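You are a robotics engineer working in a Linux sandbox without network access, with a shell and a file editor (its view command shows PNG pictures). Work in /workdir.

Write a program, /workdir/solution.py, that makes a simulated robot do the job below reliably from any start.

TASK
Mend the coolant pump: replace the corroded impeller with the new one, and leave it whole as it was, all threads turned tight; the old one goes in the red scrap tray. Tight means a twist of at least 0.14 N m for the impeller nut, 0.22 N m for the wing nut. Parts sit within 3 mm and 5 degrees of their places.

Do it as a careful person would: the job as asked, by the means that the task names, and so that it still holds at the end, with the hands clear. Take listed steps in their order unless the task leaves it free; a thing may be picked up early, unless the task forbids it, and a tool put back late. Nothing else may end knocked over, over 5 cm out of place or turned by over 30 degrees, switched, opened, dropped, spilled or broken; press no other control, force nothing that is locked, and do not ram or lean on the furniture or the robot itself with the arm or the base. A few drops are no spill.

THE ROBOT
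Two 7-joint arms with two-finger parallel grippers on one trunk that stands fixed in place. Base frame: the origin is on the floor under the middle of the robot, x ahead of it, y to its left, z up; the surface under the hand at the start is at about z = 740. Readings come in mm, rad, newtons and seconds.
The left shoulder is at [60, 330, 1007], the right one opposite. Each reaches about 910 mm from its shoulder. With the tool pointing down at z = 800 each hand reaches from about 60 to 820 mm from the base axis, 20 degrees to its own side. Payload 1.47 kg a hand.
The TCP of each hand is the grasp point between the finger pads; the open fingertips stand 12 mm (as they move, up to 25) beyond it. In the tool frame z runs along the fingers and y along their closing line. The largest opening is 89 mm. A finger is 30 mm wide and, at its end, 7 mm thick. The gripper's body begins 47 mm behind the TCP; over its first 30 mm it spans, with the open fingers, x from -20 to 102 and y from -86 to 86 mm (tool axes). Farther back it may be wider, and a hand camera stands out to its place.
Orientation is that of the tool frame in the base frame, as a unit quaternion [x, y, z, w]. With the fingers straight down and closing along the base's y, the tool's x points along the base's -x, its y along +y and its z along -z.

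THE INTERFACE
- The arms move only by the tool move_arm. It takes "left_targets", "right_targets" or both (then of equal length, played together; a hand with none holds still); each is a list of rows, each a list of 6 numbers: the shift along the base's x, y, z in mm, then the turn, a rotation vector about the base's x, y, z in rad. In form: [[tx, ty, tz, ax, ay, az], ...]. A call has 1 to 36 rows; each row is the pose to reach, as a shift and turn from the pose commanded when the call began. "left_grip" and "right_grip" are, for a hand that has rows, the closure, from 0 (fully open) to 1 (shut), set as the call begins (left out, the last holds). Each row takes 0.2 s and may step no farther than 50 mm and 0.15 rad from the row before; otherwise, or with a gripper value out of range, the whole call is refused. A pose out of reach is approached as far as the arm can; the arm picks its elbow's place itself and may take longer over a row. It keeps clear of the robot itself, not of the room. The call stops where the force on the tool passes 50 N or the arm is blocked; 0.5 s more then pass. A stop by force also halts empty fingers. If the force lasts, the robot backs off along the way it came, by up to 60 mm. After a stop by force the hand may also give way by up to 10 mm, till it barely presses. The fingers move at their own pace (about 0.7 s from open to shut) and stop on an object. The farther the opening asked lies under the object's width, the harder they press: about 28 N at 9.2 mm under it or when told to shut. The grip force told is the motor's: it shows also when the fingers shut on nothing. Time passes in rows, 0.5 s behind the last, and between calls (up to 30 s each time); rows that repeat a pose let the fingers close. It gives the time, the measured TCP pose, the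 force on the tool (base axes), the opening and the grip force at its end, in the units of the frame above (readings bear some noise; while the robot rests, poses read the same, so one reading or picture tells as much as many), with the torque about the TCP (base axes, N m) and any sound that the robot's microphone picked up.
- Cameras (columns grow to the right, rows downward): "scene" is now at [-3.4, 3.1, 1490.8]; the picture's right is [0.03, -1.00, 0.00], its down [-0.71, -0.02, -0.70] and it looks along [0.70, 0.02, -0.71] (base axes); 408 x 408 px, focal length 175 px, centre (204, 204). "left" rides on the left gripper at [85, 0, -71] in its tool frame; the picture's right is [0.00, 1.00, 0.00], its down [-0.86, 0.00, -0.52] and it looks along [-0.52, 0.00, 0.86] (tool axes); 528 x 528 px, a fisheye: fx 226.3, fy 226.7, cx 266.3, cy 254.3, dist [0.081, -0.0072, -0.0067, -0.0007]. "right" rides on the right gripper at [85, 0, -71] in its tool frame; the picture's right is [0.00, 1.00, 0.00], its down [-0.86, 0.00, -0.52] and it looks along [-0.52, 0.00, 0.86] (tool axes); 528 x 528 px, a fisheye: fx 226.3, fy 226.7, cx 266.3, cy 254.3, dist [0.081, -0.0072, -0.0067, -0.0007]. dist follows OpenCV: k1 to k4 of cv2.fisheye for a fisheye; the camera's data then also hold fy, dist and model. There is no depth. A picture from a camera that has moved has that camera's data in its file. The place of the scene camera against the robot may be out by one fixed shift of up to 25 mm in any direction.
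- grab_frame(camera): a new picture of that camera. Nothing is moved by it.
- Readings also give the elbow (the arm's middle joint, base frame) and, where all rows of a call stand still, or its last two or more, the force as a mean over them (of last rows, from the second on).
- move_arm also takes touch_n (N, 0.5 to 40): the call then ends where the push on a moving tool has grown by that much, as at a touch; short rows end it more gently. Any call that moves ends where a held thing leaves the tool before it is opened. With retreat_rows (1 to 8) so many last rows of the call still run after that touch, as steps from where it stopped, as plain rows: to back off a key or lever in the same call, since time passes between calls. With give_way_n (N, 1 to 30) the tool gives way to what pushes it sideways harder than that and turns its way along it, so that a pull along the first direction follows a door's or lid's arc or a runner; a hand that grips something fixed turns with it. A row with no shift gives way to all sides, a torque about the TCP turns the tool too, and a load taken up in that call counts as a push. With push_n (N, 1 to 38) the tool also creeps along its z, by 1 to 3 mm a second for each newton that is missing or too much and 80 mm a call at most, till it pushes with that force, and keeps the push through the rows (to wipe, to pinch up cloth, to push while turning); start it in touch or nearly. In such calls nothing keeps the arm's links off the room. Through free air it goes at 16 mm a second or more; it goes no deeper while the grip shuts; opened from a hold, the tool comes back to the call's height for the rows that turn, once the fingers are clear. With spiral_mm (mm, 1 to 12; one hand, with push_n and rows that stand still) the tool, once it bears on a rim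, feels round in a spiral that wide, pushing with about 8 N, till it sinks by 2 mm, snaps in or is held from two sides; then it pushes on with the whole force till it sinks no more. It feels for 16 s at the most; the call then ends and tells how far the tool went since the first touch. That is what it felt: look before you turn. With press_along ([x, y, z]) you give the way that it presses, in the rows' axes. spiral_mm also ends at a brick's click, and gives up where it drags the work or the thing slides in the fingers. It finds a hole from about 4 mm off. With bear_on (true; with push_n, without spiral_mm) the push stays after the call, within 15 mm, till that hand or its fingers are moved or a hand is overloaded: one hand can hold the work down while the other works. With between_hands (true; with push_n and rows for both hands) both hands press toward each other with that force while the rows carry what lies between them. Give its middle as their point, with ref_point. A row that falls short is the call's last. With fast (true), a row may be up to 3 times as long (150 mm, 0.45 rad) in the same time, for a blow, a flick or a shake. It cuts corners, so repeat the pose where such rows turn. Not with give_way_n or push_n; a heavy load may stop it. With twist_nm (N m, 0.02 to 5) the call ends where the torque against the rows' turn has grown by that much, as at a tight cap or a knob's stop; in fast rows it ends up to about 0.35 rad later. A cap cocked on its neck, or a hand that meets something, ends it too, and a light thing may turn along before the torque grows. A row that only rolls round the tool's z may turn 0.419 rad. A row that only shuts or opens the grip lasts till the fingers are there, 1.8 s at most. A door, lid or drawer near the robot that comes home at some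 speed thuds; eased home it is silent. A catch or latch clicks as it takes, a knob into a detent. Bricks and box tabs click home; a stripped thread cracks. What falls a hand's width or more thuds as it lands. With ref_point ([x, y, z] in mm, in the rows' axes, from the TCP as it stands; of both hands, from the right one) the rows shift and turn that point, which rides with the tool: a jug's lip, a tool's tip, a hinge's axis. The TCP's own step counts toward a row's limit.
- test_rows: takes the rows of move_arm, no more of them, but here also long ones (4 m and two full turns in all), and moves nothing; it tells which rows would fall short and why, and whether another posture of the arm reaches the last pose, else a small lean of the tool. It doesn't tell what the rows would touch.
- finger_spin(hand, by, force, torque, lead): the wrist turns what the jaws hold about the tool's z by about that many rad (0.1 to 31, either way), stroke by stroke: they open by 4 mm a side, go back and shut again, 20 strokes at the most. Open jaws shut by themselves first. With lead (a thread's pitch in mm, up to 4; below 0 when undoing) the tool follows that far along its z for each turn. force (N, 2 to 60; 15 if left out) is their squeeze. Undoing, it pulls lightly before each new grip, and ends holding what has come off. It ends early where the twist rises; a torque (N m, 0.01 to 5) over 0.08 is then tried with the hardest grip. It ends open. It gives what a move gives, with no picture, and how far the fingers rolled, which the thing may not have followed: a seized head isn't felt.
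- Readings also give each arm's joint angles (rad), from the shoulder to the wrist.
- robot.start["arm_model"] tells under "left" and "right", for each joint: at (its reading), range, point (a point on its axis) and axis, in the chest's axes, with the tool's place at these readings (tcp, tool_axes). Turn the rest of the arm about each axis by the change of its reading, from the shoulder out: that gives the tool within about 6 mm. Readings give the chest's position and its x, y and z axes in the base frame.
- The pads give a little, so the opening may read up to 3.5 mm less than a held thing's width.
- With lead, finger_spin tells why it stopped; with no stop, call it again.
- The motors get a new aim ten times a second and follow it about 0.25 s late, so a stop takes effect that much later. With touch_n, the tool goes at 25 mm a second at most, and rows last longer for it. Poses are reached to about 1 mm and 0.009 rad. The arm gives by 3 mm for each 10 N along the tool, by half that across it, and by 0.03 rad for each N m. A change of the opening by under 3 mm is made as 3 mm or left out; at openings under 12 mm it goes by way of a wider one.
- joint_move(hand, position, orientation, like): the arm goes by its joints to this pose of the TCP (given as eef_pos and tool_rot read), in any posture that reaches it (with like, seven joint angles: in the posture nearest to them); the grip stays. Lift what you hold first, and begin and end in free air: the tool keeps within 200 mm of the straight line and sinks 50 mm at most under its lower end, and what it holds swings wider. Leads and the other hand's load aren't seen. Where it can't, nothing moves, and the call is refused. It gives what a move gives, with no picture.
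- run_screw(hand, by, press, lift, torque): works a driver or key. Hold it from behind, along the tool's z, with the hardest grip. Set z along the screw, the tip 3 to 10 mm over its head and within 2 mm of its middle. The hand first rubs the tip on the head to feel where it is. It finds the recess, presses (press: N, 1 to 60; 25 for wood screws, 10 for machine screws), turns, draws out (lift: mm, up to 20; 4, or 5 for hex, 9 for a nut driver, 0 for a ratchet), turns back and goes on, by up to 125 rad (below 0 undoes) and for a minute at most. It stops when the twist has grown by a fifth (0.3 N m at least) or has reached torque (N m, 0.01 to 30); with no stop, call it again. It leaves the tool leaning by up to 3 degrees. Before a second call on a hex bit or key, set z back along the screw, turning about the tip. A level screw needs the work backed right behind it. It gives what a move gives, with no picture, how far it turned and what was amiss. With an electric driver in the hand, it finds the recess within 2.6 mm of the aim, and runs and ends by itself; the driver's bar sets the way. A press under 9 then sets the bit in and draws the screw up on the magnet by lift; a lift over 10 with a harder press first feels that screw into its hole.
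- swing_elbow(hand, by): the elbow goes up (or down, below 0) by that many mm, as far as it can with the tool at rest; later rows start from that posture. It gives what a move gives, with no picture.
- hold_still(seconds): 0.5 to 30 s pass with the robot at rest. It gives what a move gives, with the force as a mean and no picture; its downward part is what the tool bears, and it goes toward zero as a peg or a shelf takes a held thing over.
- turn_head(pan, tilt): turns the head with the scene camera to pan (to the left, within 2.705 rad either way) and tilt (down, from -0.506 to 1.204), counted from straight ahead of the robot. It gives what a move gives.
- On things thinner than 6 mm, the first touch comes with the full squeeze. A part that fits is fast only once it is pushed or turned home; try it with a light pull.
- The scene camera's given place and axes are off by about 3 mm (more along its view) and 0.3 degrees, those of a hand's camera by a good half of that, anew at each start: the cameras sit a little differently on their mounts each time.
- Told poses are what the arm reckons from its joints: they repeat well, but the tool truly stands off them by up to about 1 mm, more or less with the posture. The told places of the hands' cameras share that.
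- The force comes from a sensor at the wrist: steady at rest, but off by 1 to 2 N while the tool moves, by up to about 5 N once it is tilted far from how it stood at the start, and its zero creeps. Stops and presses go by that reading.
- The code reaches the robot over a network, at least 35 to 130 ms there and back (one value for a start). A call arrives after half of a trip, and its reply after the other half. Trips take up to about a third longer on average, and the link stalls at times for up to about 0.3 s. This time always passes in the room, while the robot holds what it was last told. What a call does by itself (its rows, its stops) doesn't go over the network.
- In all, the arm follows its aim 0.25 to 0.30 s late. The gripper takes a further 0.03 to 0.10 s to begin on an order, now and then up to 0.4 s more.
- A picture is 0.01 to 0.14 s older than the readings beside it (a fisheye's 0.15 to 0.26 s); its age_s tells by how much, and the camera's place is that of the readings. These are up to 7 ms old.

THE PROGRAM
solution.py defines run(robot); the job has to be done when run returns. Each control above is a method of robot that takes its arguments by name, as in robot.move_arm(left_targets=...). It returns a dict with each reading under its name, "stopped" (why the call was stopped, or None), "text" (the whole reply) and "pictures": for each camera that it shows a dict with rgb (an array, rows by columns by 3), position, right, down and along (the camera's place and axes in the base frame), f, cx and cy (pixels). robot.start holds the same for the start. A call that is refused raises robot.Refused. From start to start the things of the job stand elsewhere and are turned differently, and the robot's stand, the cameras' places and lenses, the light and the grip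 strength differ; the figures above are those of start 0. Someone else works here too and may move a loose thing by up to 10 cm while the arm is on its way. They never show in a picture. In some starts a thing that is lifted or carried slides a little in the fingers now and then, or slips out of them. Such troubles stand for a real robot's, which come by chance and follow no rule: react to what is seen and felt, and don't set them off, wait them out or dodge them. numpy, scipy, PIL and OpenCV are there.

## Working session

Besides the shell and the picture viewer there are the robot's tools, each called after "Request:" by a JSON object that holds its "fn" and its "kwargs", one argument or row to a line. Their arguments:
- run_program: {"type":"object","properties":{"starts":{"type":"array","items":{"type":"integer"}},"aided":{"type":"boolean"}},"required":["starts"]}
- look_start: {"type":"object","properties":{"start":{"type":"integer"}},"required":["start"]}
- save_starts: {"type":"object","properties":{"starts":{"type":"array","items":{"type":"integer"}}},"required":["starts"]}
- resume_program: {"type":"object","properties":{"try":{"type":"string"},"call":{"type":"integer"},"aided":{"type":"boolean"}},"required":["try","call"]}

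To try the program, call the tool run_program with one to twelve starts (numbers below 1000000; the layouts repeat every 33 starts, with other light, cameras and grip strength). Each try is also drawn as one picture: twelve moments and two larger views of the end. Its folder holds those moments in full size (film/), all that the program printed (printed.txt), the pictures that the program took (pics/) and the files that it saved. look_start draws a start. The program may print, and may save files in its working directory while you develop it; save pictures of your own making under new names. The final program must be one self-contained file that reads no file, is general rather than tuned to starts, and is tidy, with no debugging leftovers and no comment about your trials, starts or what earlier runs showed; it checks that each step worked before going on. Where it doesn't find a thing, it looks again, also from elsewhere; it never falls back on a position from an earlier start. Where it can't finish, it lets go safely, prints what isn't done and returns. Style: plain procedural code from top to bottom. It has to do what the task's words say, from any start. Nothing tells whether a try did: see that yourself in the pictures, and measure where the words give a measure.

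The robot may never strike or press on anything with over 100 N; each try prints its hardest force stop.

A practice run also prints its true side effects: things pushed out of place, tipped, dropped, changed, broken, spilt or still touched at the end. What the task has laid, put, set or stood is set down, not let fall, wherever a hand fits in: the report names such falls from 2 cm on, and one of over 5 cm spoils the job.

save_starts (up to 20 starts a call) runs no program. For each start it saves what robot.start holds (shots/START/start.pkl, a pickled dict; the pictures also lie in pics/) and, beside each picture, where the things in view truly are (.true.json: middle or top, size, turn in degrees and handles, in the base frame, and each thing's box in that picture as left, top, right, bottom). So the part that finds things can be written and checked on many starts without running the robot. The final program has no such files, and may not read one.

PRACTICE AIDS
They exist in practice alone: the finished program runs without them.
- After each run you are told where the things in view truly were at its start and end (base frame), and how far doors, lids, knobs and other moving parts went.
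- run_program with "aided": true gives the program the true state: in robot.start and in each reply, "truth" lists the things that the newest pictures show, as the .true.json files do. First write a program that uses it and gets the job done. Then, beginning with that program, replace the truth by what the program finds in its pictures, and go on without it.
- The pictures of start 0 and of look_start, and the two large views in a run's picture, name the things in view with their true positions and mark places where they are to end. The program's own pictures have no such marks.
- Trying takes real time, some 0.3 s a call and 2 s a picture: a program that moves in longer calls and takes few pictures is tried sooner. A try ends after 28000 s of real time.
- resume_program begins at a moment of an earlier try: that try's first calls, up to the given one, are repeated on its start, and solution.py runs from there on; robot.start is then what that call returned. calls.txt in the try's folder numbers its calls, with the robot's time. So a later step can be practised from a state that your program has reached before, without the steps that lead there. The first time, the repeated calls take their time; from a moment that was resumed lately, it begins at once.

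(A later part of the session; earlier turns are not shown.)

```bash
cd /workdir && sed -n 1,420p sol.py
```

```text
"""Mend the coolant pump: take it apart, swap the impeller and build it up again.

Lengths are in mm, angles in rad, places in the base frame. A pose of a hand is
[x, y, z, yaw, tilt]: at yaw 0 its camera is on the robot's side, and a tilt raises the camera.
"""
import re
from itertools import islice
from types import SimpleNamespace as Record

import cv2
import numpy as np
from scipy.optimize import least_squares
from scipy.spatial.transform import Rotation

PI = np.pi
TABLE = 740.0                   # height of the bench
FLANGE = 819.0                  # height of the pump's gasket
CARRY = 900.0                   # TCP height at which a held part clears the pump
HOVER = 45.0                    # height over a grip from which the hand looks and feels its way down
STUD = 60.0                     # from the pump's axis to each stud
PITCH = 1.25                    # of all three threads
FINGERTIP = 25.0                # how far the fingertips stand beyond the TCP
FULL_GAP = 88.9
CAMERA_OUT = 85.0               # from the TCP to the hand's camera, across the tool
STRETCH = 638.0                 # longest comfortable way from shoulder to wrist
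ROLL_RANGE = (0.35, 5.1)        # yaw that the wrist allows, counted towards the arm's own side
TILTS = (0.0, 0.17, 0.26, 0.35, 0.44)
HUES = {'red': (-0.2, 0.13, 0.45, 0.35),      # lowest and highest hue, least saturation and red
        'brown': (0.16, 0.36, 0.35, 0.1),
        'orange': (0.36, 0.57, 0.38, 0.3),
        'brass': (0.55, 0.85, 0.24, 0.25)}

job = Record()


class Unfinished(Exception):
    """The job cannot be taken further."""


class OutOfReach(Unfinished):
    """An arm cannot get to a pose."""


class Dropped(Exception):
    """The held part has left the fingers."""


# ---------------------------------------------------------------- geometry

def unit(angle):
    return np.array([np.cos(angle), np.sin(angle)])


def turned(vector, angle):
    return vector[0] * unit(angle) + vector[1] * unit(angle + PI / 2)


def wrapped(angle, period=2 * PI):
    return (angle + period / 2) % period - period / 2


def distance(a, b):
    return np.linalg.norm(np.subtract(a, b), axis=-1)


def orientation(yaw, tilt):
    return Rotation.from_euler('ZY', [yaw, tilt]) * Rotation.from_quat([0, 1, 0, 0])


def circle(radius, height, sign, at=0.0):
    """Edge points (x, y, height, direction of growing brightness); sign 1 is a dark hole."""
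    c, s = unit(np.arange(32) * PI / 16)
    return np.c_[at + radius * c, radius * s, np.full(32, height), sign * c, sign * s]


def cover_outline():
    """Edge points along the four straight sides of the cover's plate."""
    points = []
    for flip in ((1, 1), (1, -1), (-1, 1), (-1, -1)):
        normal = unit(np.arccos(28 / STUD)) * flip
        side = np.linspace(41 * normal, 13 * normal + [STUD * flip[0], 0], 10)[:-1]
        points += [[*point, 7, *-normal] for point in side]
    return np.array(points)


COVER_OUTLINE = cover_outline()
COVER_HOLES = np.vstack([circle(4.5, 7, 1, at) for at in (-STUD, STUD)])


def make_part(name, **features):
    """A part's record.

    width: of what the fingers grip; gap: their opening to clear it; grip: TCP height over its foot;
    seat: height of its foot on the pump; entry: TCP height at which it meets its stud or shaft;
    posts: (place along its axis, radius, height) of its bulk; room: free radius it needs on the bench;
    blob: tone, edges and blur by which it is found from afar; bore: tone and edges of its hole.
    """
    return Record(name=name, xy=None, yaw=0.0, foot=TABLE, home=None, **features)


def make_parts():
    wing = dict(width=16, gap=50, grip=27, seat=826, entry=861, posts=[(0, 18, 20)], room=45,
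                blob=('pale', circle(4.2, 11, 1), 0), bore=('pale', circle(4.2, 11, 1)), snug=0.12, tight=0.36)
    impeller = dict(width=19, gap=36, grip=39, seat=805, entry=877, posts=[(0, 29, 13), (0, 10, 25)], room=55,
                    bore=('bright', circle(4.2, 25, 1)))
    job.wings = [make_part(f'{which} wing nut', **wing) for which in ('first', 'second')]
    job.old = make_part('corroded impeller', blob=('brown', circle(27, 6, -1), 5), **impeller)
    job.new = make_part('new impeller', blob=('orange', circle(27, 6, -1), 5), **impeller)
    job.nut = make_part('impeller nut', width=20, gap=36, grip=28, seat=830, entry=866, posts=[(0, 10, 14)], room=40,
                        blob=('brass', circle(10, 9, -1), 3), bore=('bright', circle(4.2, 14, 1)), snug=0.08, tight=0.15)
    job.cover = make_part('cover', width=36, gap=56, grip=38, seat=FLANGE, entry=875, room=90,
                          posts=[(0, 18, 36), (0, 41, 7), (-30, 27, 7), (30, 27, 7), (-STUD, 13, 7), (STUD, 13, 7)],
                          blob=('pale', circle(13, 36, 1), 0), bore=('pale', circle(13, 36, 1)))
    job.parts = [*job.wings, job.cover, job.nut, job.old, job.new]


# ---------------------------------------------------------------- readings and motion

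def reading(arm, name):
    return np.array(job.reply[f'{arm.name}_{name}'], float)


def place(arm):
    return reading(arm, 'eef_pos') - arm.bias


def attitude(arm):
    return Rotation.from_quat(reading(arm, 'tool_rot'))


def heading(arm, near):
    """The measured yaw, on the turn nearest to the given one."""
    across = attitude(arm).apply([0, 1, 0])
    return near + wrapped(np.arctan2(-across[0], across[1]) - near)


def push(arm):
    """Upward force on the tool since the fingers last closed; below 0 when it pulls."""
    return reading(arm, 'ft_force')[2] - arm.idle_force


def twist(arm):
    """Torque against a tightening turn since the fingers last closed."""
    return reading(arm, 'moment')[2] - arm.idle_torque


def send(arm, rows, gap=None, **stops):
    """Play rows; tells whether a touch or a twist ended them."""
    order = {f'{arm.name}_targets': np.asarray(rows, float).tolist(), **stops}
    if gap is not None:
        order[f'{arm.name}_grip'] = 1 - gap / FULL_GAP
    job.reply = job.robot.move_arm(**order)
    return job.reply['stopped']


def falls_short(reply):
    shortfall = re.search(r'short by ([\d.]+) mm and ([\d.]+) rad', reply['text'])
    return shortfall is not None and (float(shortfall[1]) > 2 or float(shortfall[2]) > 0.03)


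def rows_to(arm, poses):
    back = orientation(*arm.pose[3:]).inv()
    return [[*pose[:3] - arm.pose[:3], *(orientation(*pose[3:]) * back).as_rotvec()] for pose in poses]


def move(arm, xy=None, z=None, yaw=None, tilt=None, gap=None, step=40.0, turn=0.41, rest=0, **stops):
    """Set the fingers, then go straight to a pose. Tells whether a touch or twist asked for ended it."""
    start, goal = arm.pose, arm.pose.copy()
    for where, value in ((slice(2), xy), (2, z), (3, yaw), (4, tilt)):
        if value is not None:
            goal[where] = value
    span = goal - start
    if start[4] or goal[4]:
        turn = min(turn, 0.14)
    count = int(np.ceil(max(np.linalg.norm(span[:3]) / step, np.hypot(*span[3:]) / turn)))
    count = min(count, 33)
    shares = [0] * (gap is not None or not count) + [k / count for k in range(1, count + 1)] + [1] * rest
    why = send(arm, rows_to(arm, [start + span * k for k in shares]), gap, **stops) or ''
    arm.pose, felt = goal, 'asked' in why
    if not why and not falls_short(job.reply):
        return False
    if felt and 'touch_n' in stops:
        arm.pose[:3] = start[:3] + span[:3] * ((place(arm) - start[:3]) @ span[:3]) / (span[:3] @ span[:3])
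    else:
        arm.pose[:3] = place(arm)
    if span[3]:
        arm.pose[3] = heading(arm, start[3] + span[3] / 2)
    if 'left the tool' in why:
        raise Dropped
    if not why:
        raise OutOfReach(f'the {arm.name} arm falls short')
    if not felt:
        raise Unfinished(f'the {arm.name} hand was stopped: {why}')
    return True


def settle(arm, tries=1):
    """In free air, take out what the hand stands off the pose that it is meant to have."""
    for _ in range(tries):
        shift = arm.pose[:3] - place(arm)
        lean = (orientation(*arm.pose[3:]) * attitude(arm).inv()).as_rotvec()
        if max(np.linalg.norm(shift[:2]), abs(shift[2]) / 1.5) < 0.9 and np.linalg.norm(lean) < 0.008:
            return
        count = int(max(np.linalg.norm(shift) / 30, np.linalg.norm(lean) / 0.1)) + 1
        rows = np.linspace(0, np.r_[shift, lean], count + 1)[1:]
        send(arm, [*rows, rows[-1]])


def close(arm):
    """Shut the fingers; tells the width that they stop at."""
    arm.idle_force, arm.idle_torque = reading(arm, 'ft_force')[2], reading(arm, 'moment')[2]
    move(arm, gap=0)
    return reading(arm, 'finger_gap')


def holds(arm, part):
    return abs(reading(arm, 'finger_gap') - part.width) < 3.5


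def rise(arm):
    if arm.pose[2] < CARRY - 1:
        move(arm, z=CARRY)


def route(arm, goal):
    """The corners of a way over the top of everything, turning at the end that is nearer to the robot."""
    start = np.r_[arm.pose[:2], max(arm.pose[2], CARRY), arm.pose[3:]]
    end = np.r_[goal[:2], max(goal[2], CARRY), goal[3:]]
    corner = np.r_[start[:3], end[3:]] if end[0] > start[0] else np.r_[end[:3], start[3:]]
    return [start, corner, end]


def in_reach(arm, poses):
    """Whether the arm can go through these poses, without moving it."""
    way = [arm.pose]
    for pose in poses:
        way += [*np.linspace(way[-1], pose, int(abs(pose[3] - way[-1][3]) / 1.5) + 2)[1:]]
    return not falls_short(job.robot.test_rows(**{f'{arm.name}_targets': np.array(rows_to(arm, way)).tolist()}))


def travel(arm, xy, z, yaw, tilt=0.0, gap=None):
    """Go to a pose by way of the carrying height, if the arm can get there, sink from there and rise again."""
    if job.active not in (None, arm):
        withdraw(job.active)
    job.active, goal = arm, np.r_[xy, z, yaw, tilt]
    if distance(xy, arm.pose[:2]) > 8 or np.abs(arm.pose[3:] - goal[3:]).max() > 0.15:
        corners = route(arm, goal)
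        if not in_reach(arm, [*corners, goal - [0, 0, HOVER, 0, 0], corners[-1]]):
            arm.no_go.append(goal)
            raise OutOfReach(f'the {arm.name} arm does not reach far enough')
        for corner in corners:
            if distance(corner[:3], arm.pose[:3]) > 1 or np.abs(corner[3:] - arm.pose[3:]).max() > 0.01:
                move(arm, corner[:2], *corner[2:], gap=None if corner is corners[0] else gap)
                gap = gap if corner is corners[0] else None
        if distance(place(arm), arm.pose[:3]) > 4:
            settle(arm, 2)
    move(arm, xy, z, yaw, tilt, gap, rest=1)
    settle(arm)


def withdraw(arm):
    rise(arm)
    move(arm, arm.rest[:2], arm.rest[2])
    if arm.pose[4]:
        move(arm, tilt=0.0)
    job.active = None


def make_arm(name, side):
    """Bring an arm to its resting place, with the wrist in the middle of its range."""
    arm = Record(name=name, side=side, shoulder=np.array([60, 330 * side, 1007.0]), bias=np.zeros(3), held=None,
                 rest=np.array([330, 380 * side, 1030.0]), idle_force=0.0, idle_torque=0.0, calibrated=False,
                 no_go=[])
    start = job.robot.start
    camera, to_tool = start['pictures'][name], Rotation.from_quat(start[f'{name}_tool_rot']).inv()
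    arm.lens = to_tool.apply(np.subtract(camera['position'], start[f'{name}_eef_pos']))
    arm.lens_axes = to_tool.apply([camera[axis] for axis in ('right', 'down', 'along')])
    try:
        job.reply = job.robot.joint_move(hand=name, position=arm.rest.tolist(),
                                         orientation=orientation(PI, 0).as_quat().tolist(),
                                         like=[0.2, -0.6, -0.3, 2.3, -0.2, 1.5, 0.0])
    except job.robot.Refused:
        pass
    arm.pose = np.r_[place(arm), heading(arm, side * (PI + reading(arm, 'joint angles')[6])), 0.0]
    move(arm, arm.rest[:2], arm.rest[2], side * PI, gap=FULL_GAP)
    return arm


# ---------------------------------------------------------------- pictures

def look(arm):
    """A picture of the hand's camera, placed by the tool's pose, with the bench's grey scaled to 1."""
    view = Record(**job.robot.grab_frame(camera=arm.name)['pictures'][arm.name], tones={})
    view.position, view.axes = place(arm) + attitude(arm).apply(arm.lens), attitude(arm).apply(arm.lens_axes)
    rgb = cv2.GaussianBlur(np.asarray(view.rgb, 'f4'), (0, 0), 0.6)
    pixels = rgb[60:270:3, 100:430:3].reshape(-1, 3)
    grey = pixels[(np.ptp(pixels, axis=1) < 0.25 * pixels.max(1)) & (pixels.max(1) > 40)]
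    view.rgb = rgb / np.median(grey if len(grey) > 200 else pixels + 1, axis=0)
    return view


def tone(view, name):
    """The picture as one channel: its darkest, its brightest, or a mask of one colour."""
    if name not in view.tones:
        if name in HUES:
            r, g, b = cv2.split(cv2.GaussianBlur(view.rgb, (0, 0), 0.9))
            low, high, saturation, red = HUES[name]
            hue = (g - b) / (np.abs(r - b) + 0.02)
            mask = (low < hue) & (hue < high) & (r - b > saturation * (r + 0.05)) & (r > red)
            view.tones[name] = cv2.GaussianBlur(mask.astype('f4'), (0, 0), 1.2)
        else:
            view.tones[name] = view.rgb.min(2) if name == 'pale' else view.rgb.max(2)
    return view.tones[name]


def project(view, points):
    x, y, z = np.moveaxis((points - view.position) @ view.axes.T, -1, 0)
    r = np.hypot(x, y) + 1e-9
    angle = np.arctan2(r, z)
    scale = angle * np.polyval([*view.dist[::-1], 1], angle * angle) / r
    return (view.cx + view.f * scale * x).astype('f4'), (view.cy + view.fy * scale * y).astype('f4')


def sample(view, name, points):
    return cv2.remap(tone(view, name), *project(view, points), cv2.INTER_LINEAR)


def at_height(xy, z):
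    return np.concatenate([xy, np.broadcast_to(z, xy.shape[:-1])[..., None]], axis=-1)


def contrast(view, name, edges, poses, z, blur):
    """How well each pose (x, y, yaw) of a set of edges fits the picture, from -1 to 1."""
    scores = []
    for some in np.array_split(poses, len(poses) // 4000 + 1):
        c, s = unit(some[:, 2:])
        sides = []
        for shift in (blur, -blur):
            x, y = (edges[:, :2] + shift * edges[:, 3:]).T
            xy = some[:, None, :2] + np.dstack([c * x - s * y, s * x + c * y])
            sides.append(sample(view, name, at_height(xy, z + edges[:, 2])))
        if name in HUES:
            scores.append((sides[0] - sides[1]).mean(1))
        else:
            scores.append(((sides[0] - sides[1]) / (sides[0] + sides[1] + 0.08)).mean(1))
    return np.concatenate(scores)


def match(view, name, edges, pose, z, reach, swing=0.0, blur=0.0, allowed=None):
    """The best pose of a set of edges within reach and swing of a guess, and its score."""
    size = np.abs(edges[:, :2]).max()
    pixel = distance([*pose[:2], z + edges[:, 2].max()], view.position) / view.f
    blur = step = max(blur, 1.2 * pixel, 1.0)
    while step > 0.15:
        n, m = int(np.ceil(reach / step)), int(np.ceil(swing * size / step))
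        poses = pose + np.mgrid[-n:n + 1, -n:n + 1, -m:m + 1].reshape(3, -1).T * [step, step, step / size]
        if allowed:
            poses = poses[allowed(poses[:, :2])]
            if not len(poses):
                return pose, -1.0
        scores = contrast(view, name, edges, poses, z, blur)
        pose = poses[scores.argmax()]
        reach, swing, step = min(reach, step), min(swing, step / size), step / 3
    return pose, scores.max()


def refine(view, name, edges, pose, z):
    """Fit a pose to the steepest slopes across a set of edges, to a fraction of a pixel."""
    pose, across = np.array(pose), np.linspace(-1.8, 1.8, 37)
    size = np.abs(edges[:, :2]).max()
    lever = (edges[:, 0] * edges[:, 4] - edges[:, 1] * edges[:, 3]) / size
    for _ in range(3):
        points, normals = (np.array([turned(v, pose[2]) for v in edges[:, k:k + 2]]) for k in (0, 3))
        lines = pose[:2] + points[:, None] + normals[:, None] * across[:, None]
        slope = np.gradient(sample(view, name, at_height(lines, z + edges[:, 2:3])), axis=1)
        peak = slope.max(1)
        weight = np.clip(slope - peak[:, None] / 2, 0, None) + 1e-9
        found = weight @ across / weight.sum(1)
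        sharp = peak > max(0.35 * np.median(peak), 0)
        model = np.c_[normals, lever, np.ones(len(edges))][sharp]
        fit = least_squares(lambda x: np.r_[model @ x - found[sharp], x * [0.02, 0.02, 0.02, 0.3]],
                            np.zeros(4), loss='cauchy', f_scale=0.2)
        pose += fit.x[:3] / [1, 1, size]
    return pose


def far_side(view, edges, pose):
    """Those edges of a hole that do not face the camera: seen aslant, the near ones are hidden or faint."""
    towards = turned(view.position[:2] - pose[:2], -pose[2])
    return edges[edges[:, 3:] @ towards < 0.4 * max(np.linalg.norm(towards), 60)]


def measure(view, part, xy, foot, reach, yaw=0.0):
    """The pose (x, y, yaw) of an upright part's bore near a guess, or None."""
    (name, edges), pose = part.bore, np.r_[xy, yaw]
    if part in job.wings:
        edges = far_side(view, edges, pose)
    pose, score = match(view, name, edges, pose, foot, reach)
    if score < 0.22:
        return None
    return refine(view, name, edges, pose, foot)


def cover_plate(view, pose, foot, swing, edges):
    """The pose of the cover's plate by its holes or its outline, nearest to a guess; None if it does not show."""
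    found, _ = match(view, 'pale', edges, pose, foot, 0, swing)
    if edges is COVER_HOLES:
        edges = far_side(view, edges, found)
    found, score = match(view, 'pale', edges, found, foot, 2, 0.03)
    if score < 0.1:
        return None
    found = refine(view, 'pale', edges, found, foot)
    return np.r_[found[:2], pose[2] + wrapped(found[2] - pose[2], PI)]


def in_plain_view(view, points):
    """Which points the hand's own fingers and the picture's rim leave in view."""
    u, v = project(view, points)
    return (v < 272) & (np.hypot(u - view.cx, v - view.cy) < 240)
```

```bash
cd /workdir && sed -n 420,800p sol.py
```

```text
def behind_pump(view, points, margin):
    """Which points are hidden by the pump's flange or outlet."""
    hidden = np.zeros(points.shape[:-1], bool)
    for x, y, radius, top in pump_posts():
        if top > FLANGE - 5:
            share = (FLANGE - 3 - view.position[2]) / (points[..., 2:] - view.position[2])
            hidden |= distance(view.position[:2] + share * (points - view.position)[..., :2], [x, y]) < radius + margin
    return hidden


def spot(view, part, ruled_out=()):
    """Look for a part anywhere on the bench in a picture and note its place; tells whether it shows."""
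    name, edges, blur = part.blob
    taken = [(xy, 20) for xy in ruled_out]
    if name == 'pale':
        taken += [(other.xy + at * unit(other.yaw), radius + 4) for other in job.parts
                  if other is not part and other.xy is not None for at, radius, _ in other.posts]

    def allowed(xy):
        points = at_height(xy, part.foot + edges[0, 2])
        good = in_plain_view(view, points) & (xy[:, 0] < job.back) & (np.abs(xy[:, 1]) < 560)
        if job.pump is not None:
            good &= ~behind_pump(view, points, 3)
        for centre, radius in taken:
            good &= distance(xy, centre) > radius
        return good

    reach = min(1.1 * (view.position[2] - part.foot), 420)
    for _ in range(8):
        pose, score = match(view, name, edges, np.r_[view.position[:2], 0], part.foot, reach, 0, blur, allowed)
        if score < (0.2 if part is job.cover else 0.3):
            break
        found = np.r_[pose[:2], part.yaw]
        if part is job.cover:
            found = cover_plate(view, found, part.foot, PI / 2, COVER_OUTLINE)
        if found is not None:
            part.xy, part.yaw = pose[:2], found[2]
            return True
        taken.append((pose[:2], 12))
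    return False


def spot_tray(view):
    """Look for the red tray and note its outline; tells whether most of it shows."""
    grid = view.position[:2] + 2.0 * np.dstack(np.meshgrid(*[np.arange(-230, 231)] * 2))
    points = at_height(grid, TABLE + 15)
    red = (sample(view, 'red', points) > 0.5) & ~behind_pump(view, points, 5) & (grid[..., 0] < job.back + 80)
    red = cv2.morphologyEx(red.astype('u1'), cv2.MORPH_OPEN, np.ones((3, 3)))
    _, labels, stats, _ = cv2.connectedComponentsWithStats(cv2.dilate(red, np.ones((7, 7))))
    if len(stats) < 2:
        return False
    patch = (labels == 1 + stats[1:, cv2.CC_STAT_AREA].argmax()) & (red > 0)
    outline = cv2.convexHull(grid[patch].astype('f4'))
    if not 9000 < cv2.contourArea(outline) < 22000:
        return False
    job.tray = Record(outline=outline, xy=np.array(cv2.minAreaRect(outline)[0]))
    return True


def depth_in_tray(xy):
    return cv2.pointPolygonTest(job.tray.outline, (float(xy[0]), float(xy[1])), True)


def lookouts(near=None):
    """Pictures of the bench from ever other places, beginning over a point of interest."""
    stations = [] if near is None else [(near + d, 950) for d in ((0, 0), (0, 130), (0, -130), (-130, 0))]
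    stations += [((600, 0), 1080)] + [((x, y), 950) for x in (660, 440) for y in (-280, 0, 280)]
    for (x, y), z in stations:
        xy = np.array([min(x, job.back - 50) - CAMERA_OUT, y], float)
        arm = min(job.arms, key=lambda a: distance(xy, a.shoulder[:2]) - 120 * (a is job.active))
        xy = within_reach(arm, xy, z)
        xy[0] = max(xy[0], 250)
        try:
            travel(arm, xy, z, arm.side * PI)
        except OutOfReach:
            continue
        yield look(arm)


def search(part, ruled_out=()):
    if not any(spot(view, part, ruled_out) for view in lookouts(part.xy)):
        raise Unfinished(f'the {part.name} is nowhere to be seen')


def search_tray():
    if not any(spot_tray(view) for view in lookouts(job.tray and job.tray.xy)):
        raise Unfinished('the scrap tray is nowhere to be seen')


# ---------------------------------------------------------------- reach and clearance

def stretch(arm, xy, z, yaw, tilt):
    """The way from shoulder to wrist at a pose."""
    axis = orientation(yaw, tilt).apply([0, 0, 1])
    out = np.r_[xy, z] - 247 * axis - arm.shoulder
    along = out @ axis
    return np.hypot(along, np.linalg.norm(out - along * axis) - 76)


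def within_reach(arm, xy, z):
    """The place nearest to xy at which the hand can stand upright."""
    while stretch(arm, xy, z, 0, 0) > STRETCH:
        xy = xy + 0.01 * (arm.shoulder[:2] - xy)
    return xy


def pump_posts():
    """The pump's fixed bulk as upright cylinders (x, y, radius, top)."""
    if job.pump is None:
        return []
    posts = [(0, 0, 41, FLANGE), (0, 0, 5, 839)]
    for s in (-1, 1):
        posts += [(30 * s, 0, 27, FLANGE), (STUD * s, 0, 13, FLANGE), (STUD * s, 0, 5, 839),
                  (15 * s, -38, 17, 805), (46 * s, 46, 14, 754), (46 * s, -46, 14, 754)]
    posts += [(19, out, 13, 822) for out in (45, 60, 75)]
    return [(*job.pump.xy + turned(post, job.pump.yaw), *post[2:]) for post in posts]


def obstacles(but):
    posts = pump_posts()
    for part in job.parts:
        if part is not but and part.xy is not None:
            posts += [(*part.xy + at * unit(part.yaw), radius, part.foot + top) for at, radius, top in part.posts]
    corners = cv2.boxPoints(cv2.minAreaRect(job.tray.outline))
    for a, b in zip(corners, np.roll(corners, 1, axis=0)):
        posts += [(*point, 3, TABLE + 25) for point in np.linspace(a, b, 10)]
    return np.array(posts)


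def hand_points(gap):
    """Points on the fingers and on the gripper's body, in the tool frame; the camera's are the last."""
    points = [(x, s * (gap / 2 + out), z) for x in (-15, 0, 15) for s in (-1, 1)
              for out, z in ((0, FINGERTIP), (8, FINGERTIP), (17, 0), (30, -20), (42, -35))]
    points += [(x, y, -47) for x in np.linspace(-20, 102, 9) for y in np.linspace(-86, 86, 13)]
    points += [(x, y, -77) for x in (-45, 0) for y in (-45, 0, 45)]
    points += [(102, y, -47) for y in (-20, 20)]
    return np.array(points, float)


def stance(arm, part, xy, foot, tilts=(0.0,), yaws=None):
    """The best (cost, yaw, tilt) for having a part in the fingers at a place, or None if there is none."""
    if yaws is None:
        yaws = arm.side * np.arange(*ROLL_RANGE, 0.13)
    z, posts, hand, choices = foot + part.grip, obstacles(part), hand_points(part.gap), []
    for tilt in tilts:
        for yaw in yaws:
            length = max(stretch(arm, xy, height, yaw, tilt) for height in (z, CARRY))
            if length > STRETCH or not ROLL_RANGE[0] <= arm.side * yaw <= ROLL_RANGE[1]:
                continue
            if any(distance(xy, pose[:2]) < 50 and abs(yaw - pose[3]) < 1 and tilt == pose[4] for pose in arm.no_go):
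                continue
            points = np.r_[xy, z] + orientation(yaw, tilt).apply(hand)
            clear = np.maximum(distance(points[:, None, :2], posts[:, :2]) - posts[:, 2],
                               2 * (points[:, 2:] - posts[:, 3])).min()
            if clear > 4:
                beyond = max(points[-2:, 0].max() - max(job.back - 20, xy[0] + 40), 0)
                cost = 3 * max(20 - clear, 0) + beyond + 120 * tilt + 0.5 * max(length - STRETCH + 15, 0)
                if part in job.wings and part.xy is not None:
                    cost += 40 * abs(wrapped(yaw - part.yaw, PI))
                choices.append((cost + 2 * abs(yaw - arm.pose[3]), yaw, tilt))
    return min(choices, default=None)


def free_spot(arm, part, taker, refused):
    """A clear place in front of the pump where this arm can put a part and the taker can fetch it."""
    others = [(p.xy, p.room) for p in job.parts if p is not part and p.xy is not None and p.foot < TABLE + 10]
    others += [(job.tray.xy, 100), (job.pump.xy, 125)] + [(xy, 20) for xy in refused]
    spots = job.pump.xy + np.mgrid[-260:-59:20, -360:361:20].reshape(2, -1).T
    spots = spots[(spots[:, 1] * arm.side > -170) & (spots[:, 1] * taker.side > -170)]
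    for centre, room in others:
        spots = spots[distance(spots, centre) > room + part.room]
    yaws = arm.side * PI + np.linspace(-0.6, 0.6, 5) if part is job.cover else None
    for xy in spots[np.argsort(distance(spots, job.pump.xy + [-120, 60 * taker.side]))]:
        choice = stance(arm, part, xy, TABLE, arm.pose[4:], yaws)
        if choice and choice[0] < 15 + 120 * arm.pose[4] and stretch(taker, xy, CARRY, 0, 0) < STRETCH - 40:
            return xy, choice[1]
    raise Unfinished(f'there is no room to put down the {part.name}')


# ---------------------------------------------------------------- handling parts on the bench

def take(arm, part):
    arm.held, part.xy = part, None
    part.grip_yaw = part.yaw - arm.pose[3]


def let_go(arm, foot):
    part, arm.held = arm.held, None
    part.xy, part.yaw, part.foot = arm.pose[:2].copy(), arm.pose[3] + part.grip_yaw, foot
    move(arm, gap=part.gap)


def lose(arm):
    """After a slip: free the fingers and note that the part lies somewhere under the hand."""
    if arm.held:
        print(f'The {arm.held.name} slipped out of the fingers.')
        let_go(arm, TABLE)
    rise(arm)


def set_down(arm, xy, foot, yaw):
    """Lower the held part till it stands and let go; keeps it if it meets nothing at that height."""
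    z = foot + arm.held.grip
    travel(arm, xy, z + HOVER, yaw, arm.pose[4])
    if not holds(arm, arm.held):
        raise Dropped
    if move(arm, z=z + 13, step=5, touch_n=4) or not move(arm, z=z - 7, step=2, touch_n=3):
        return False
    let_go(arm, foot)
    move(arm, z=z + HOVER)
    return True


def park(arm, taker):
    """Put the held part on the bench, within the taker's reach."""
    refused = []
    for _ in range(8):
        xy, yaw = free_spot(arm, arm.held, taker, refused)
        try:
            if set_down(arm, xy, TABLE, yaw):
                return
        except Dropped:
            return lose(arm)
        except OutOfReach:
            if arm.held is None:
                return
        refused.append(xy)
    raise Unfinished(f'the {arm.held.name} cannot be put down')


def in_hand(arm):
    """Where the held part sits against the TCP: (x, y) along the hand's yaw, and its turn; None if it is askew."""
    part, view, tcp, yaw = arm.held, look(arm), place(arm), heading(arm, arm.pose[3])
    foot = tcp[2] - part.grip
    bore = pose = measure(view, part, tcp[:2], foot, 7, yaw + part.grip_yaw)
    if bore is not None and part is job.cover:
        pose = cover_plate(view, bore, foot, 0.15, COVER_HOLES)
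    if pose is None or max(distance(pose[:2], tcp[:2]), distance(pose[:2], bore[:2])) > 2.6:
        return None
    return np.r_[turned(pose[:2] - tcp[:2], -yaw), pose[2] - yaw]


def inspect(view, part):
    """Correct a part's place from close by; tells whether it stands about where it was thought to."""
    name, edges, blur = part.blob
    xy, reach = part.xy, 14
    if name in HUES:
        pose, score = match(view, name, edges, np.r_[xy, 0], part.foot, 20, 0, blur)
        if score < 0.25:
            return False
        xy, reach = pose[:2], 7
    pose = measure(view, part, xy, part.foot, reach, part.yaw)
    if pose is None:
        return False
    if part is job.cover:
        plate = cover_plate(view, pose, part.foot, PI / 2, COVER_HOLES)
        if plate is None:
            return False
        part.yaw = plate[2]
    part.xy = pose[:2]
    return True


def grasp(arm, part, yaw, tilt):
    """Grip the part under the hovering hand; backs off empty unless the fingers close to its width."""
    z = part.foot + part.grip + 13 * np.sin(tilt)
    move(arm, part.xy, yaw=yaw)
    if not move(arm, z=z, step=5, touch_n=4) or place(arm)[2] < z + 3:
        settle(arm)
        width = close(arm)
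        if holds(arm, part):
            take(arm, part)
            return True
        if part in job.wings and width > part.width:
            part.yaw += PI / 2
    move(arm, z=z + HOVER, gap=part.gap)
    return False


def grip_yaws(arm, part):
    """The yaws in which a part can be gripped: the cover along its length, a wing nut across its wings."""
    turns = np.arange(-6, 7) * PI
    if part is job.cover:
        return part.yaw - PI / 2 + turns
    if part in job.wings:
        return np.add.outer(part.yaw + turns, [0, -0.4, 0.4, -0.8, 0.8]).ravel()
    return None


def fetch(arm, part, tilt=0.0):
    """Get a part from the bench into this hand, by way of a nearer place if it is out of reach."""
    ruled_out = []
    for _ in range(14):
        choice = stance(arm, part, part.xy, part.foot, [tilt], grip_yaws(arm, part))
        options = [(choice, arm)] if choice else [
            (stance(a, part, part.xy, part.foot, TILTS, grip_yaws(a, part)), a) for a in job.arms]
        options = [option for option in options if option[0]]
        if options:
            (_, yaw, lean), hand = min(options, key=lambda option: option[0][0])
            aim, turn = part.xy, part.yaw
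            try:
                travel(hand, aim, part.foot + part.grip + HOVER, yaw, lean, part.gap)
            except OutOfReach:
                continue
        if not options or not inspect(look(hand), part):
            ruled_out.append(part.xy)
            part.foot = TABLE
            search(part, ruled_out[1:])
        elif distance(part.xy, aim) < 7 and abs(part.yaw - turn) < 0.12:
            if grasp(hand, part, yaw + part.yaw - turn, lean):
                if choice:
                    return
                park(hand, arm)
    raise Unfinished(f'the {part.name} cannot be picked up')


# ---------------------------------------------------------------- finding the pump

def survey():
    """Find the pump, the new impeller and the scrap tray."""
    job.cover.foot = FLANGE
    for view in lookouts():
        if spot(view, job.cover):
            job.pump = Record(xy=job.cover.xy, yaw=job.cover.yaw)
            job.back = job.pump.xy[0] + 200
            break
    else:
        raise Unfinished('the pump is nowhere to be seen')
    caps = [job.pump.xy + turned((19, 80), job.pump.yaw + flip) for flip in (0, PI)]
    brass = [sample(view, 'brass', at_height(cap + np.dstack(np.mgrid[-10:11, -10:11]), 812)).sum() for cap in caps]
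    job.pump.yaw += PI * (brass[1] > brass[0])
    if not spot_tray(view):
        search_tray()
    if not spot(view, job.new):
        search(job.new)


def shift_frame(arm, error):
    arm.bias += error
    arm.pose[:3] -= error


def calibrate(arm):
    """Look at the cover's boss from all round, to learn this arm's and its camera's errors.

    The first arm also fixes the pump's place, and its height by a touch.
    """
    top, rays, yaws, centre = FLANGE + 36, [], [], job.pump.xy
    first = not any(a.calibrated for a in job.arms)
    for roll, back in ((PI, CAMERA_OUT), (PI / 2, 0), (3 * PI / 2, 0), (PI, 0)):
        yaw = arm.side * roll
        travel(arm, within_reach(arm, centre + back * unit(yaw), CARRY), CARRY, yaw, gap=FULL_GAP)
        view = look(arm)
        pose = measure(view, job.cover, centre, FLANGE, 12, job.pump.yaw)
        if pose is None:
            raise Unfinished('the cover does not show from close by')
        if back:
            centre = pose[:2]
        rays.append((view.position, np.r_[pose[:2], top] - view.position, attitude(arm)))
        plate = cover_plate(view, pose, FLANGE, 0.1, COVER_OUTLINE)
        yaws.append(job.pump.yaw if plate is None else plate[2])
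    level = 0.0
    if first:
        if not move(arm, z=top + FINGERTIP - 8, gap=27, step=2, touch_n=3):
            raise Unfinished('the cover is not felt where it was seen')
        level = place(arm)[2] - FINGERTIP - top
        move(arm, z=CARRY)

    def misses(x):
        eyes = [(eye + turn.apply(x[2:]) - [0, 0, level], ray) for eye, ray, turn in rays]
        return np.r_[np.ravel([(eye + ray * (top - eye[2]) / ray[2])[:2] - x[:2] for eye, ray in eyes]), 0.05 * x[2:]]

    fit = least_squares(misses, np.r_[centre, 0, 0, 0])
    if np.abs(fit.fun).max() > 2:
        raise Unfinished('the views of the cover do not agree')
    if first:
        job.pump.xy, job.pump.yaw = fit.x[:2], np.median(yaws)
    arm.lens, arm.calibrated = arm.lens + fit.x[2:], True
    shift_frame(arm, np.r_[fit.x[:2] - job.pump.xy, 0])
```

```bash
cd /workdir && sed -n 800,1161p sol.py; cat dev/debug.py
```

```text
    shift_frame(arm, np.r_[fit.x[:2] - job.pump.xy, 0])
    for each in job.arms:
        shift_frame(each, [0, 0, level])


def note_homes(main):
    """Give each part of the pump its place, and each nut the arm that is to turn it."""
    for part in job.parts:
        part.home, part.arm = job.pump.xy.copy(), main
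    for wing, end in zip(job.wings, (-1, 1)):
        wing.home += end * STUD * unit(job.pump.yaw)
        if stretch(main, wing.home, CARRY, 0, 0) > STRETCH:
            wing.arm = min(job.arms, key=lambda a: distance(wing.home, a.shoulder[:2]))
    job.wings.sort(key=lambda wing: wing.arm is main)
    for part in job.parts:
        if part is not job.new:
            part.xy, part.yaw, part.foot = part.home, job.pump.yaw, part.seat


# ---------------------------------------------------------------- taking the pump apart

def stroke_ends(arm):
    """The lower and upper yaw of a half-turn stroke."""
    return arm.side * PI - PI / 2, arm.side * PI + PI / 2


def reach_for(arm, part, yaw):
    """Feel down round a part on the pump to the height at which it is gripped."""
    z = part.seat + part.grip
    travel(arm, part.home, CARRY - 8, yaw, gap=part.gap)
    if move(arm, z=z, step=5, touch_n=4):
        move(arm, z=max(place(arm)[2] + 1.5, z))
    return arm.pose[2] - z


def back_off(arm, part):
    """Turn a gripped nut off its thread by half turns; tells how many it took."""
    low, high = stroke_ends(arm)
    z = arm.pose[2]
    for strokes in range(1, 21):
        if not 12 < close(arm) < 40:
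            raise Unfinished(f'the {part.name} is not between the fingers')
        before = place(arm)[:2]
        z += PITCH / 2
        move(arm, z=z + 3, yaw=high, rest=1)
        if push(arm) > -3:
            if not move(arm, z=z + 16, step=2, touch_n=4):
                part.yaw = high
                take(arm, part)
                return strokes
            move(arm, z=z)
        elif strokes > 1:
            part.home = part.home + 0.4 * ((before + place(arm)[:2]) / 2 - part.home)
        move(arm, part.home, z, low, gap=part.gap)
    raise Unfinished(f'the {part.name} does not come off')


def remove_nut(part):
    arm = part.arm
    if not arm.calibrated:
        calibrate(arm)
    if reach_for(arm, part, stroke_ends(arm)[0]) > 4:
        raise Unfinished(f'something is in the way of the {part.name}')
    part.strokes = back_off(arm, part)
    park(arm, arm)


def cover_grip_yaw(arm):
    return arm.side * PI + wrapped(job.pump.yaw - PI / 2, PI)


def remove_cover():
    cover, arm = job.cover, job.cover.arm
    for _ in range(3):
        if reach_for(arm, cover, cover_grip_yaw(arm)) > 4 or not close(arm) or not holds(arm, cover):
            raise Unfinished('the cover is not between the fingers')
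        take(arm, cover)
        if not move(arm, z=cover.entry + 8, step=3, touch_n=10):
            return park(arm, arm)
        move(arm, z=cover.seat + cover.grip, step=3, touch_n=6)
        let_go(arm, cover.seat)
    raise Unfinished('the cover does not lift off')


def remove_impeller():
    """Wring the corroded impeller up its shaft: turning it to and fro breaks the friction."""
    old, arm = job.old, job.old.arm
    old.home = job.new.home = job.cover.home = job.nut.home
    ends = stroke_ends(arm)
    reach_for(arm, old, ends[0])
    close(arm)
    if not holds(arm, old):
        raise Unfinished('the corroded impeller is not between the fingers')
    take(arm, old)
    for stroke in range(1, 25):
        move(arm, z=arm.pose[2] + 5 * (push(arm) > -11), yaw=ends[stroke % 2])
        if arm.pose[2] > old.entry + 4 and push(arm) > -2.5:
            return
    raise Unfinished('the corroded impeller does not come off')


def tray_place(arm, tilts):
    """The deepest place in the tray at which this arm can set the impeller: (xy, yaw, tilt), or None."""
    spots = job.tray.xy + np.mgrid[-21:22:7, -21:22:7].reshape(2, -1).T
    spots = sorted((xy for xy in spots if depth_in_tray(xy) > 43), key=lambda xy: distance(xy, job.tray.xy))
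    for tilt in tilts:
        for xy in spots:
            choice = stance(arm, job.old, xy, TABLE + 4, [tilt])
            if choice:
                return xy, choice[1], tilt
    return None


def tray_carrier():
    """The arm and tilt that suit the tray best."""
    for tilt in TILTS:
        for arm in sorted(job.arms, key=lambda a: distance(job.tray.xy, a.shoulder[:2])):
            if tray_place(arm, [tilt]):
                return arm, tilt
    raise Unfinished('the scrap tray is out of reach')


def lies_in_tray(view):
    if not spot_tray(view):
        return False
    pose, score = match(view, *job.old.blob[:2], np.r_[job.tray.xy, 0], TABLE + 4, 45, 0, job.old.blob[2])
    return score > 0.3 and depth_in_tray(pose) > 24


def scrap():
    """Set the corroded impeller down in the tray, changing hands over the bench where need be."""
    old, arm = job.old, job.old.arm
    for _ in range(10):
        try:
            if arm.held is None:
                arm, tilt = tray_carrier()
                fetch(arm, old, tilt)
            target = tray_place(arm, arm.pose[4:])
            if target is None:
                park(arm, tray_carrier()[0])
                continue
            xy, yaw, tilt = target
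            travel(arm, xy, CARRY, yaw, tilt)
            if not spot_tray(look(arm)):
                park(arm, arm)
                search_tray()
            elif depth_in_tray(xy) > 40 and set_down(arm, xy, TABLE + 4, yaw):
                if any(lies_in_tray(view) for view in islice(lookouts(xy), 2)):
                    return
        except Dropped:
            lose(arm)
        except OutOfReach:
            pass
    raise Unfinished('the corroded impeller does not get into the tray')


# ---------------------------------------------------------------- building the pump up

NUDGES = [np.zeros(2)] * 2 + [1.6 * unit(k * PI / 3) for k in (0, 3, 1, 4, 2, 5)]


def offer(arm, part, yaw, nudge, trusting):
    """Hold a part just over its stud or shaft; gives up if it is not seen to sit well in the fingers."""
    travel(arm, part.home, CARRY, yaw)
    if not holds(arm, part):
        raise Dropped
    offset = in_hand(arm)
    if offset is None:
        if not trusting:
            return False
        offset = np.r_[0, 0, part.grip_yaw]
    if part is job.cover:
        yaw += wrapped(job.pump.yaw - yaw - offset[2], PI)
    move(arm, part.home + nudge - turned(offset, yaw), yaw=yaw)
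    if move(arm, z=part.entry + 6, step=5, touch_n=4):
        return False
    settle(arm, 3)
    return True


def fit(part, yaw, seat):
    """Fetch a part and offer it to the pump till seat(arm, part) succeeds, gripping it anew after each miss."""
    arm, misses, doubts = part.arm, 0, 0
    for _ in range(16):
        try:
            fetch(arm, part)
            if not offer(arm, part, yaw, NUDGES[misses % len(NUDGES)], doubts > 2):
                doubts += 1
            elif seat(arm, part):
                part.xy, part.foot = part.home, part.seat
                return rise(arm)
            else:
                misses += 1
                move(arm, z=part.entry + 8, step=3, touch_n=12)
            park(arm, arm)
        except Dropped:
            lose(arm)
    raise Unfinished(f'the {part.name} does not go on')


def press_on(arm, part):
    """Wring the new impeller down its shaft till it bears on the shoulder, then press it home."""
    ends, seated = stroke_ends(arm), part.seat + part.grip - 1.5
    move(arm, z=part.entry - 4, step=1.5, touch_n=4)
    for stroke in range(20):
        left, started = place(arm)[2] - seated, place(arm)[2] < part.entry - 5
        if stroke > 3 and not started:
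            return False
        if left < 0.7 or left < 2 and push(arm) > 5:
            move(arm, z=seated - 10, step=1, touch_n=max(16 - push(arm), 4))
            move(arm, z=place(arm)[2] + 1)
            let_go(arm, part.seat)
            return True
        sink = min(5, left + 0.5) if push(arm) < (18 if started else 9) else 0
        move(arm, part.home if started else None, arm.pose[2] - sink, ends[stroke % 2])
    raise Unfinished('the new impeller sticks on its shaft')


def put_on(arm, part):
    """Lower the cover over its studs till it lies on the gasket; feel round if it bears on their tips."""
    seated = part.seat + part.grip
    if not move(arm, z=seated - 6, step=1.5, touch_n=5):
        return False
    if part.entry - 6.5 < place(arm)[2] < part.entry:
        send(arm, np.zeros((3, 6)), push_n=9, spiral_mm=4)
        arm.pose[:4] = [*place(arm), heading(arm, arm.pose[3])]
    if place(arm)[2] > seated + 2:
        return False
    let_go(arm, part.seat)
    return True


def regrip(arm, part, z):
    move(arm, part.home, z, arm.pose[3] + PI, gap=part.gap)
    if not 12 < close(arm) < 40:
        raise Unfinished(f'the {part.name} is not between the fingers')


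def tighten(arm, part):
    """Turn a snug nut on in small steps; tells whether it is tight, or only ran heavy for a moment.

    A wing nut is turned to its torque. The round nut is turned on till the fingers slip round it.
    """
    torques = []
    for _ in range(45):
        if arm.pose[3] < stroke_ends(arm)[0] - 0.2:
            regrip(arm, part, arm.pose[2])
        move(arm, yaw=arm.pose[3] - 0.06)
        torques.append(twist(arm))
        if part is job.nut:
            if len(torques) >= 10 and np.sort(torques)[-3] > part.tight:
                return True
        elif torques[-1] > part.tight:
            return True
        if len(torques) >= 8 and np.mean(torques[-4:]) < 0.06:
            return False
    raise Unfinished(f'the {part.name} does not take its torque')


def screw_on(arm, part):
    """Start a nut on its thread, test it with a pull, run it down and tighten it."""
    low, seated = stroke_ends(arm)[0], part.seat + part.grip
    if not move(arm, z=part.entry - 5, step=1.5, touch_n=4):
        return False
    z = arm.pose[2]
    move(arm, part.home, z - 1.6, low, turn=0.3)
    move(arm, z=z + 2.5, rest=1)
    if push(arm) > -2.5:
        return False
    move(arm, z=z - 0.6)
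    let_go(arm, part.seat)
    done = 1.0
    while done < part.strokes + 4:
        left = max(part.strokes - done - 1, 0)
        if arm.pose[3] < low + 0.3:
            regrip(arm, part, seated + left * PITCH / 2)
        yaw = arm.pose[3]
        snug = move(arm, z=seated + max(left - 1, 0) * PITCH / 2, yaw=low, turn=0.41 if left > 1 else 0.17,
                    twist_nm=part.snug)
        done += (yaw - arm.pose[3]) / PI
        if snug and tighten(arm, part):
            if done < part.strokes - 2.5:
                raise Unfinished(f'the {part.name} binds before it is home')
            move(arm, gap=part.gap)
            return True
    raise Unfinished(f'the {part.name} does not tighten')


def check():
    """Look over the finished work."""
    arm = job.cover.arm
    travel(arm, job.pump.xy, CARRY, arm.side * PI, gap=FULL_GAP)
    pose = measure(look(arm), job.cover, job.pump.xy, FLANGE, 8)
    if pose is None or distance(pose[:2], job.pump.xy) > 2.5:
        raise Unfinished('the cover does not sit in its place')
    if not any(lies_in_tray(view) for view in islice(lookouts(job.tray.xy), 3)):
        search_tray()
        search(job.old)
        scrap()


# ---------------------------------------------------------------- the job

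def prepare():
    job.arms = [make_arm('left', 1), make_arm('right', -1)]
    survey()
    main = min(job.arms, key=lambda a: distance(job.pump.xy, a.shoulder[:2]) - 10 * (a is job.active))
    calibrate(main)
    note_homes(main)


def fit_nut(part):
    fit(part, stroke_ends(part.arm)[1], screw_on)


def clear_hands():
    """Put down whatever is still held and take the hands away from the work."""
    arm = job.active
    if arm is None:
        return
    try:
        if arm.held and not move(arm, z=max(CARRY, arm.pose[2] + 5), step=3, touch_n=6):
            park(arm, arm)
    except (Unfinished, Dropped, job.robot.Refused):
        pass
    try:
        if reading(arm, 'finger_force') > 5:
            move(arm, gap=min(reading(arm, 'finger_gap') + 20, FULL_GAP))
        withdraw(arm)
    except (Unfinished, Dropped, job.robot.Refused) as trouble:
        print(f'The {arm.name} hand could not be withdrawn: {trouble}')


STEPS = [('find the pump, the new impeller and the tray', prepare),
         ('take off the first wing nut', lambda: remove_nut(job.wings[0])),
         ('take off the second wing nut', lambda: remove_nut(job.wings[1])),
         ('take off the cover', remove_cover),
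         ('take off the impeller nut', lambda: remove_nut(job.nut)),
         ('pull the corroded impeller', remove_impeller),
         ('put it in the scrap tray', scrap),
         ('fit the new impeller', lambda: fit(job.new, stroke_ends(job.new.arm)[1], press_on)),
         ('tighten the impeller nut', lambda: fit_nut(job.nut)),
         ('fit the cover', lambda: fit(job.cover, cover_grip_yaw(job.cover.arm), put_on)),
         ('tighten one wing nut', lambda: fit_nut(job.wings[1])),
         ('tighten the other wing nut', lambda: fit_nut(job.wings[0])),
         ('check the work', check)]


def run(robot):
    job.robot, job.reply = robot, robot.start
    job.active, job.pump, job.tray, job.back = None, None, None, 800.0
    make_parts()
    for number, (_, step) in enumerate(STEPS):
        try:
            step()
        except (Unfinished, Dropped, robot.Refused) as trouble:
            print(f'Stopped: {str(trouble) or "a part slipped out of the fingers"}.')
            print('Not done: ' + '; '.join(words for words, _ in STEPS[number:]) + '.')
            break
    else:
        print('The pump is mended and the corroded impeller lies in the scrap tray.')
    clear_hands()


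# ======== development wrapper (never part of the final program) ========
import pickle as _pk, sys as _sys, time as _time, traceback as _tb
_LOG = open('log.txt', 'w')
_META = []
def _f(v, n=1):
    if v is None: return 'None'
    if isinstance(v, Record): return getattr(v, 'name', 'rec').replace(' ', '_')
    if isinstance(v, (bool, np.bool_, str)): return str(v)
    if isinstance(v, (list, tuple)): return '(' + ' '.join(_f(x, n) for x in v) + ')'
    if isinstance(v, np.ndarray): return '(' + ' '.join('%.*f' % (n, x) for x in v.ravel()[:8]) + ')'
    if isinstance(v, (int, float, np.number)): return '%.*f' % (n, v)
    return type(v).__name__
def _log(*a):
    print(*a, file=_LOG, flush=True)
class _Spy:
    def __init__(self, robot):
        self.r, self.n, self.start, self.Refused, self.truth = robot, 0, robot.start, robot.Refused, []
    def __getattr__(self, name):
        def call(**kw):
            self.n += 1
            try: r = getattr(self.r, name)(**kw)
            except self.Refused as e:
                _log('#%d REFUSED' % self.n, name, e); raise
            if 'truth' in r: self.truth = r['truth']
            if name == 'grab_frame':
                h = kw['camera']
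                arm = [a for a in job.arms if a.name == h][0]
                _META.append(dict(n=self.n, cam=h, truth=r.get('truth'), pos=job.reply[h + '_eef_pos'], rot=job.reply[h + '_tool_rot'], bias=arm.bias.copy(), lens=arm.lens, axes=arm.lens_axes, held=arm.held and arm.held.name, who=[f.name for f in _tb.extract_stack()[-5:-1]]))
                _pk.dump(_META, open('meta.pkl', 'wb'))
                _log('#%d pic %s' % (self.n, h))
                return r
            h = kw.get('hand') or ('left' if 'left_targets' in kw else 'right')
            if h + '_eef_pos' not in r: _log('#%d' % self.n, name, r['text'][:250].replace('every row is in reach', 'ok')); return r
            m = Rotation.from_quat(r[h + '_tool_rot']).as_matrix()
            rows = kw.get(h + '_targets', [[0] * 6])
            extra = [l for l in r['text'].split('\n') if l and not l.startswith(('clock', 'left_', 'right_', 'chest', 'head', 'stop')) and 'joints allow' not in l]
            _log('#%d t%.0f %s n%d%s%s p%s y%.2f l%.3f F%s M%s g%.1f j7%.1f %s %s' % (self.n, r['clock'], h[0], len(rows), ' G%.0f' % (88.9 * (1 - kw[h + '_grip'])) if h + '_grip' in kw else '', ''.join(' %s%g' % (k[:2], v) for k, v in kw.items() if k in ('touch_n', 'twist_nm', 'push_n', 'spiral_mm')), _f(np.array(r[h + '_eef_pos'])), np.arctan2(-m[0, 1], m[1, 1]), np.hypot(*m[:2, 2]), _f(np.array(r[h + '_ft_force'])), _f(np.array(r[h + '_moment']), 2), r[h + '_finger_gap'], r[h + '_joint angles'][6], 'STOP:' + r['stopped'][:60] if r['stopped'] else '', ' '.join(extra)[:200]))
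            return r
        return call
def _true(part):
    key = {'cover': 'pump cover'}.get(part.name, 'wing nut' if 'wing' in part.name else part.name)
    return ' '.join('T%s y%s t%s' % (_f(np.array(t['centre']), 0), t.get('yaw'), t.get('tilt')) for t in job.robot.truth if t['name'] == key and 'centre' in t)
def _wrap(name, after=None, enter=False):
    fn = globals()[name]
    def inner(*a, **k):
        if enter: _log('>> %s' % name, _f(a))
        t = _time.process_time()
        r = fn(*a, **k)
        _log('  << %s%s = %s %s%s' % (name, _f([x for x in a if isinstance(x, Record) and hasattr(x, 'name')]), _f(r, 3 if name in ('in_hand', 'cover_plate') else 2), after(r, *a) if after else '', ' cpu%.1f' % (_time.process_time() - t) if _time.process_time() - t > 1 else ''))
        return r
    globals()[name] = inner
_wrap('match', lambda r, *a: a[1])
_wrap('measure'); _wrap('cover_plate')
_wrap('spot', lambda r, v, p, *a: _f(p.xy) + ' ' + _true(p))
_wrap('inspect', lambda r, v, p: _f(p.xy) + ' ' + _true(p))
_wrap('in_hand', lambda r, arm: _true(arm.held))
_wrap('spot_tray', lambda r, v: (_f(job.tray.xy) + ' A%.0f ' % cv2.contourArea(job.tray.outline) if job.tray else '') + ' '.join(str(t['top']) for t in job.robot.truth if t['name'] == 'red scrap tray'))
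_wrap('calibrate', lambda r, arm: 'pump %s %.4f lens %s bias %s' % (_f(job.pump.xy, 2), job.pump.yaw, _f(arm.lens, 2), _f(arm.bias, 2)), True)
_wrap('back_off', lambda r, arm, p: 'home ' + _f(p.home, 2), True)
_wrap('free_spot'); _wrap('tray_place'); _wrap('lies_in_tray')
for _n in ('grasp', 'set_down', 'offer', 'press_on', 'put_on', 'screw_on', 'tighten', 'fetch', 'park', 'search', 'search_tray', 'lose'): _wrap(_n, None, True)
def _dump(k):
    state = {a: b for a, b in vars(job).items() if a not in ('robot', 'reply')}
    _pk.dump(state, open('state%d.pkl' % k, 'wb'))
def _step(k, words, fn):
    def inner():
        _log('==== STEP %d %s (call %d, t%.0f)' % (k, words, job.robot.n, job.reply['clock']))
        _dump(k)
        if k >= globals().get('STOP_AT', 99): raise Unfinished('dev stop')
        fn()
    return words, inner
STEPS[:] = [_step(k, *s) for k, s in enumerate(STEPS)]
_run = run
def run(robot):
    spy = _Spy(robot)
    if 'RESUME' not in globals(): return _run(spy)
    folder, k, spy.n = RESUME
    vars(job).update(_pk.load(open('%s/state%d.pkl' % (folder, k), 'rb')))
    job.robot, job.reply = spy, robot.start
    if 'TEST' in globals(): return TEST()
    try:
        for _, step in STEPS[k:]: step()
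    except (Unfinished, Dropped) as e: print('Stopped', repr(e))
    clear_hands()
```

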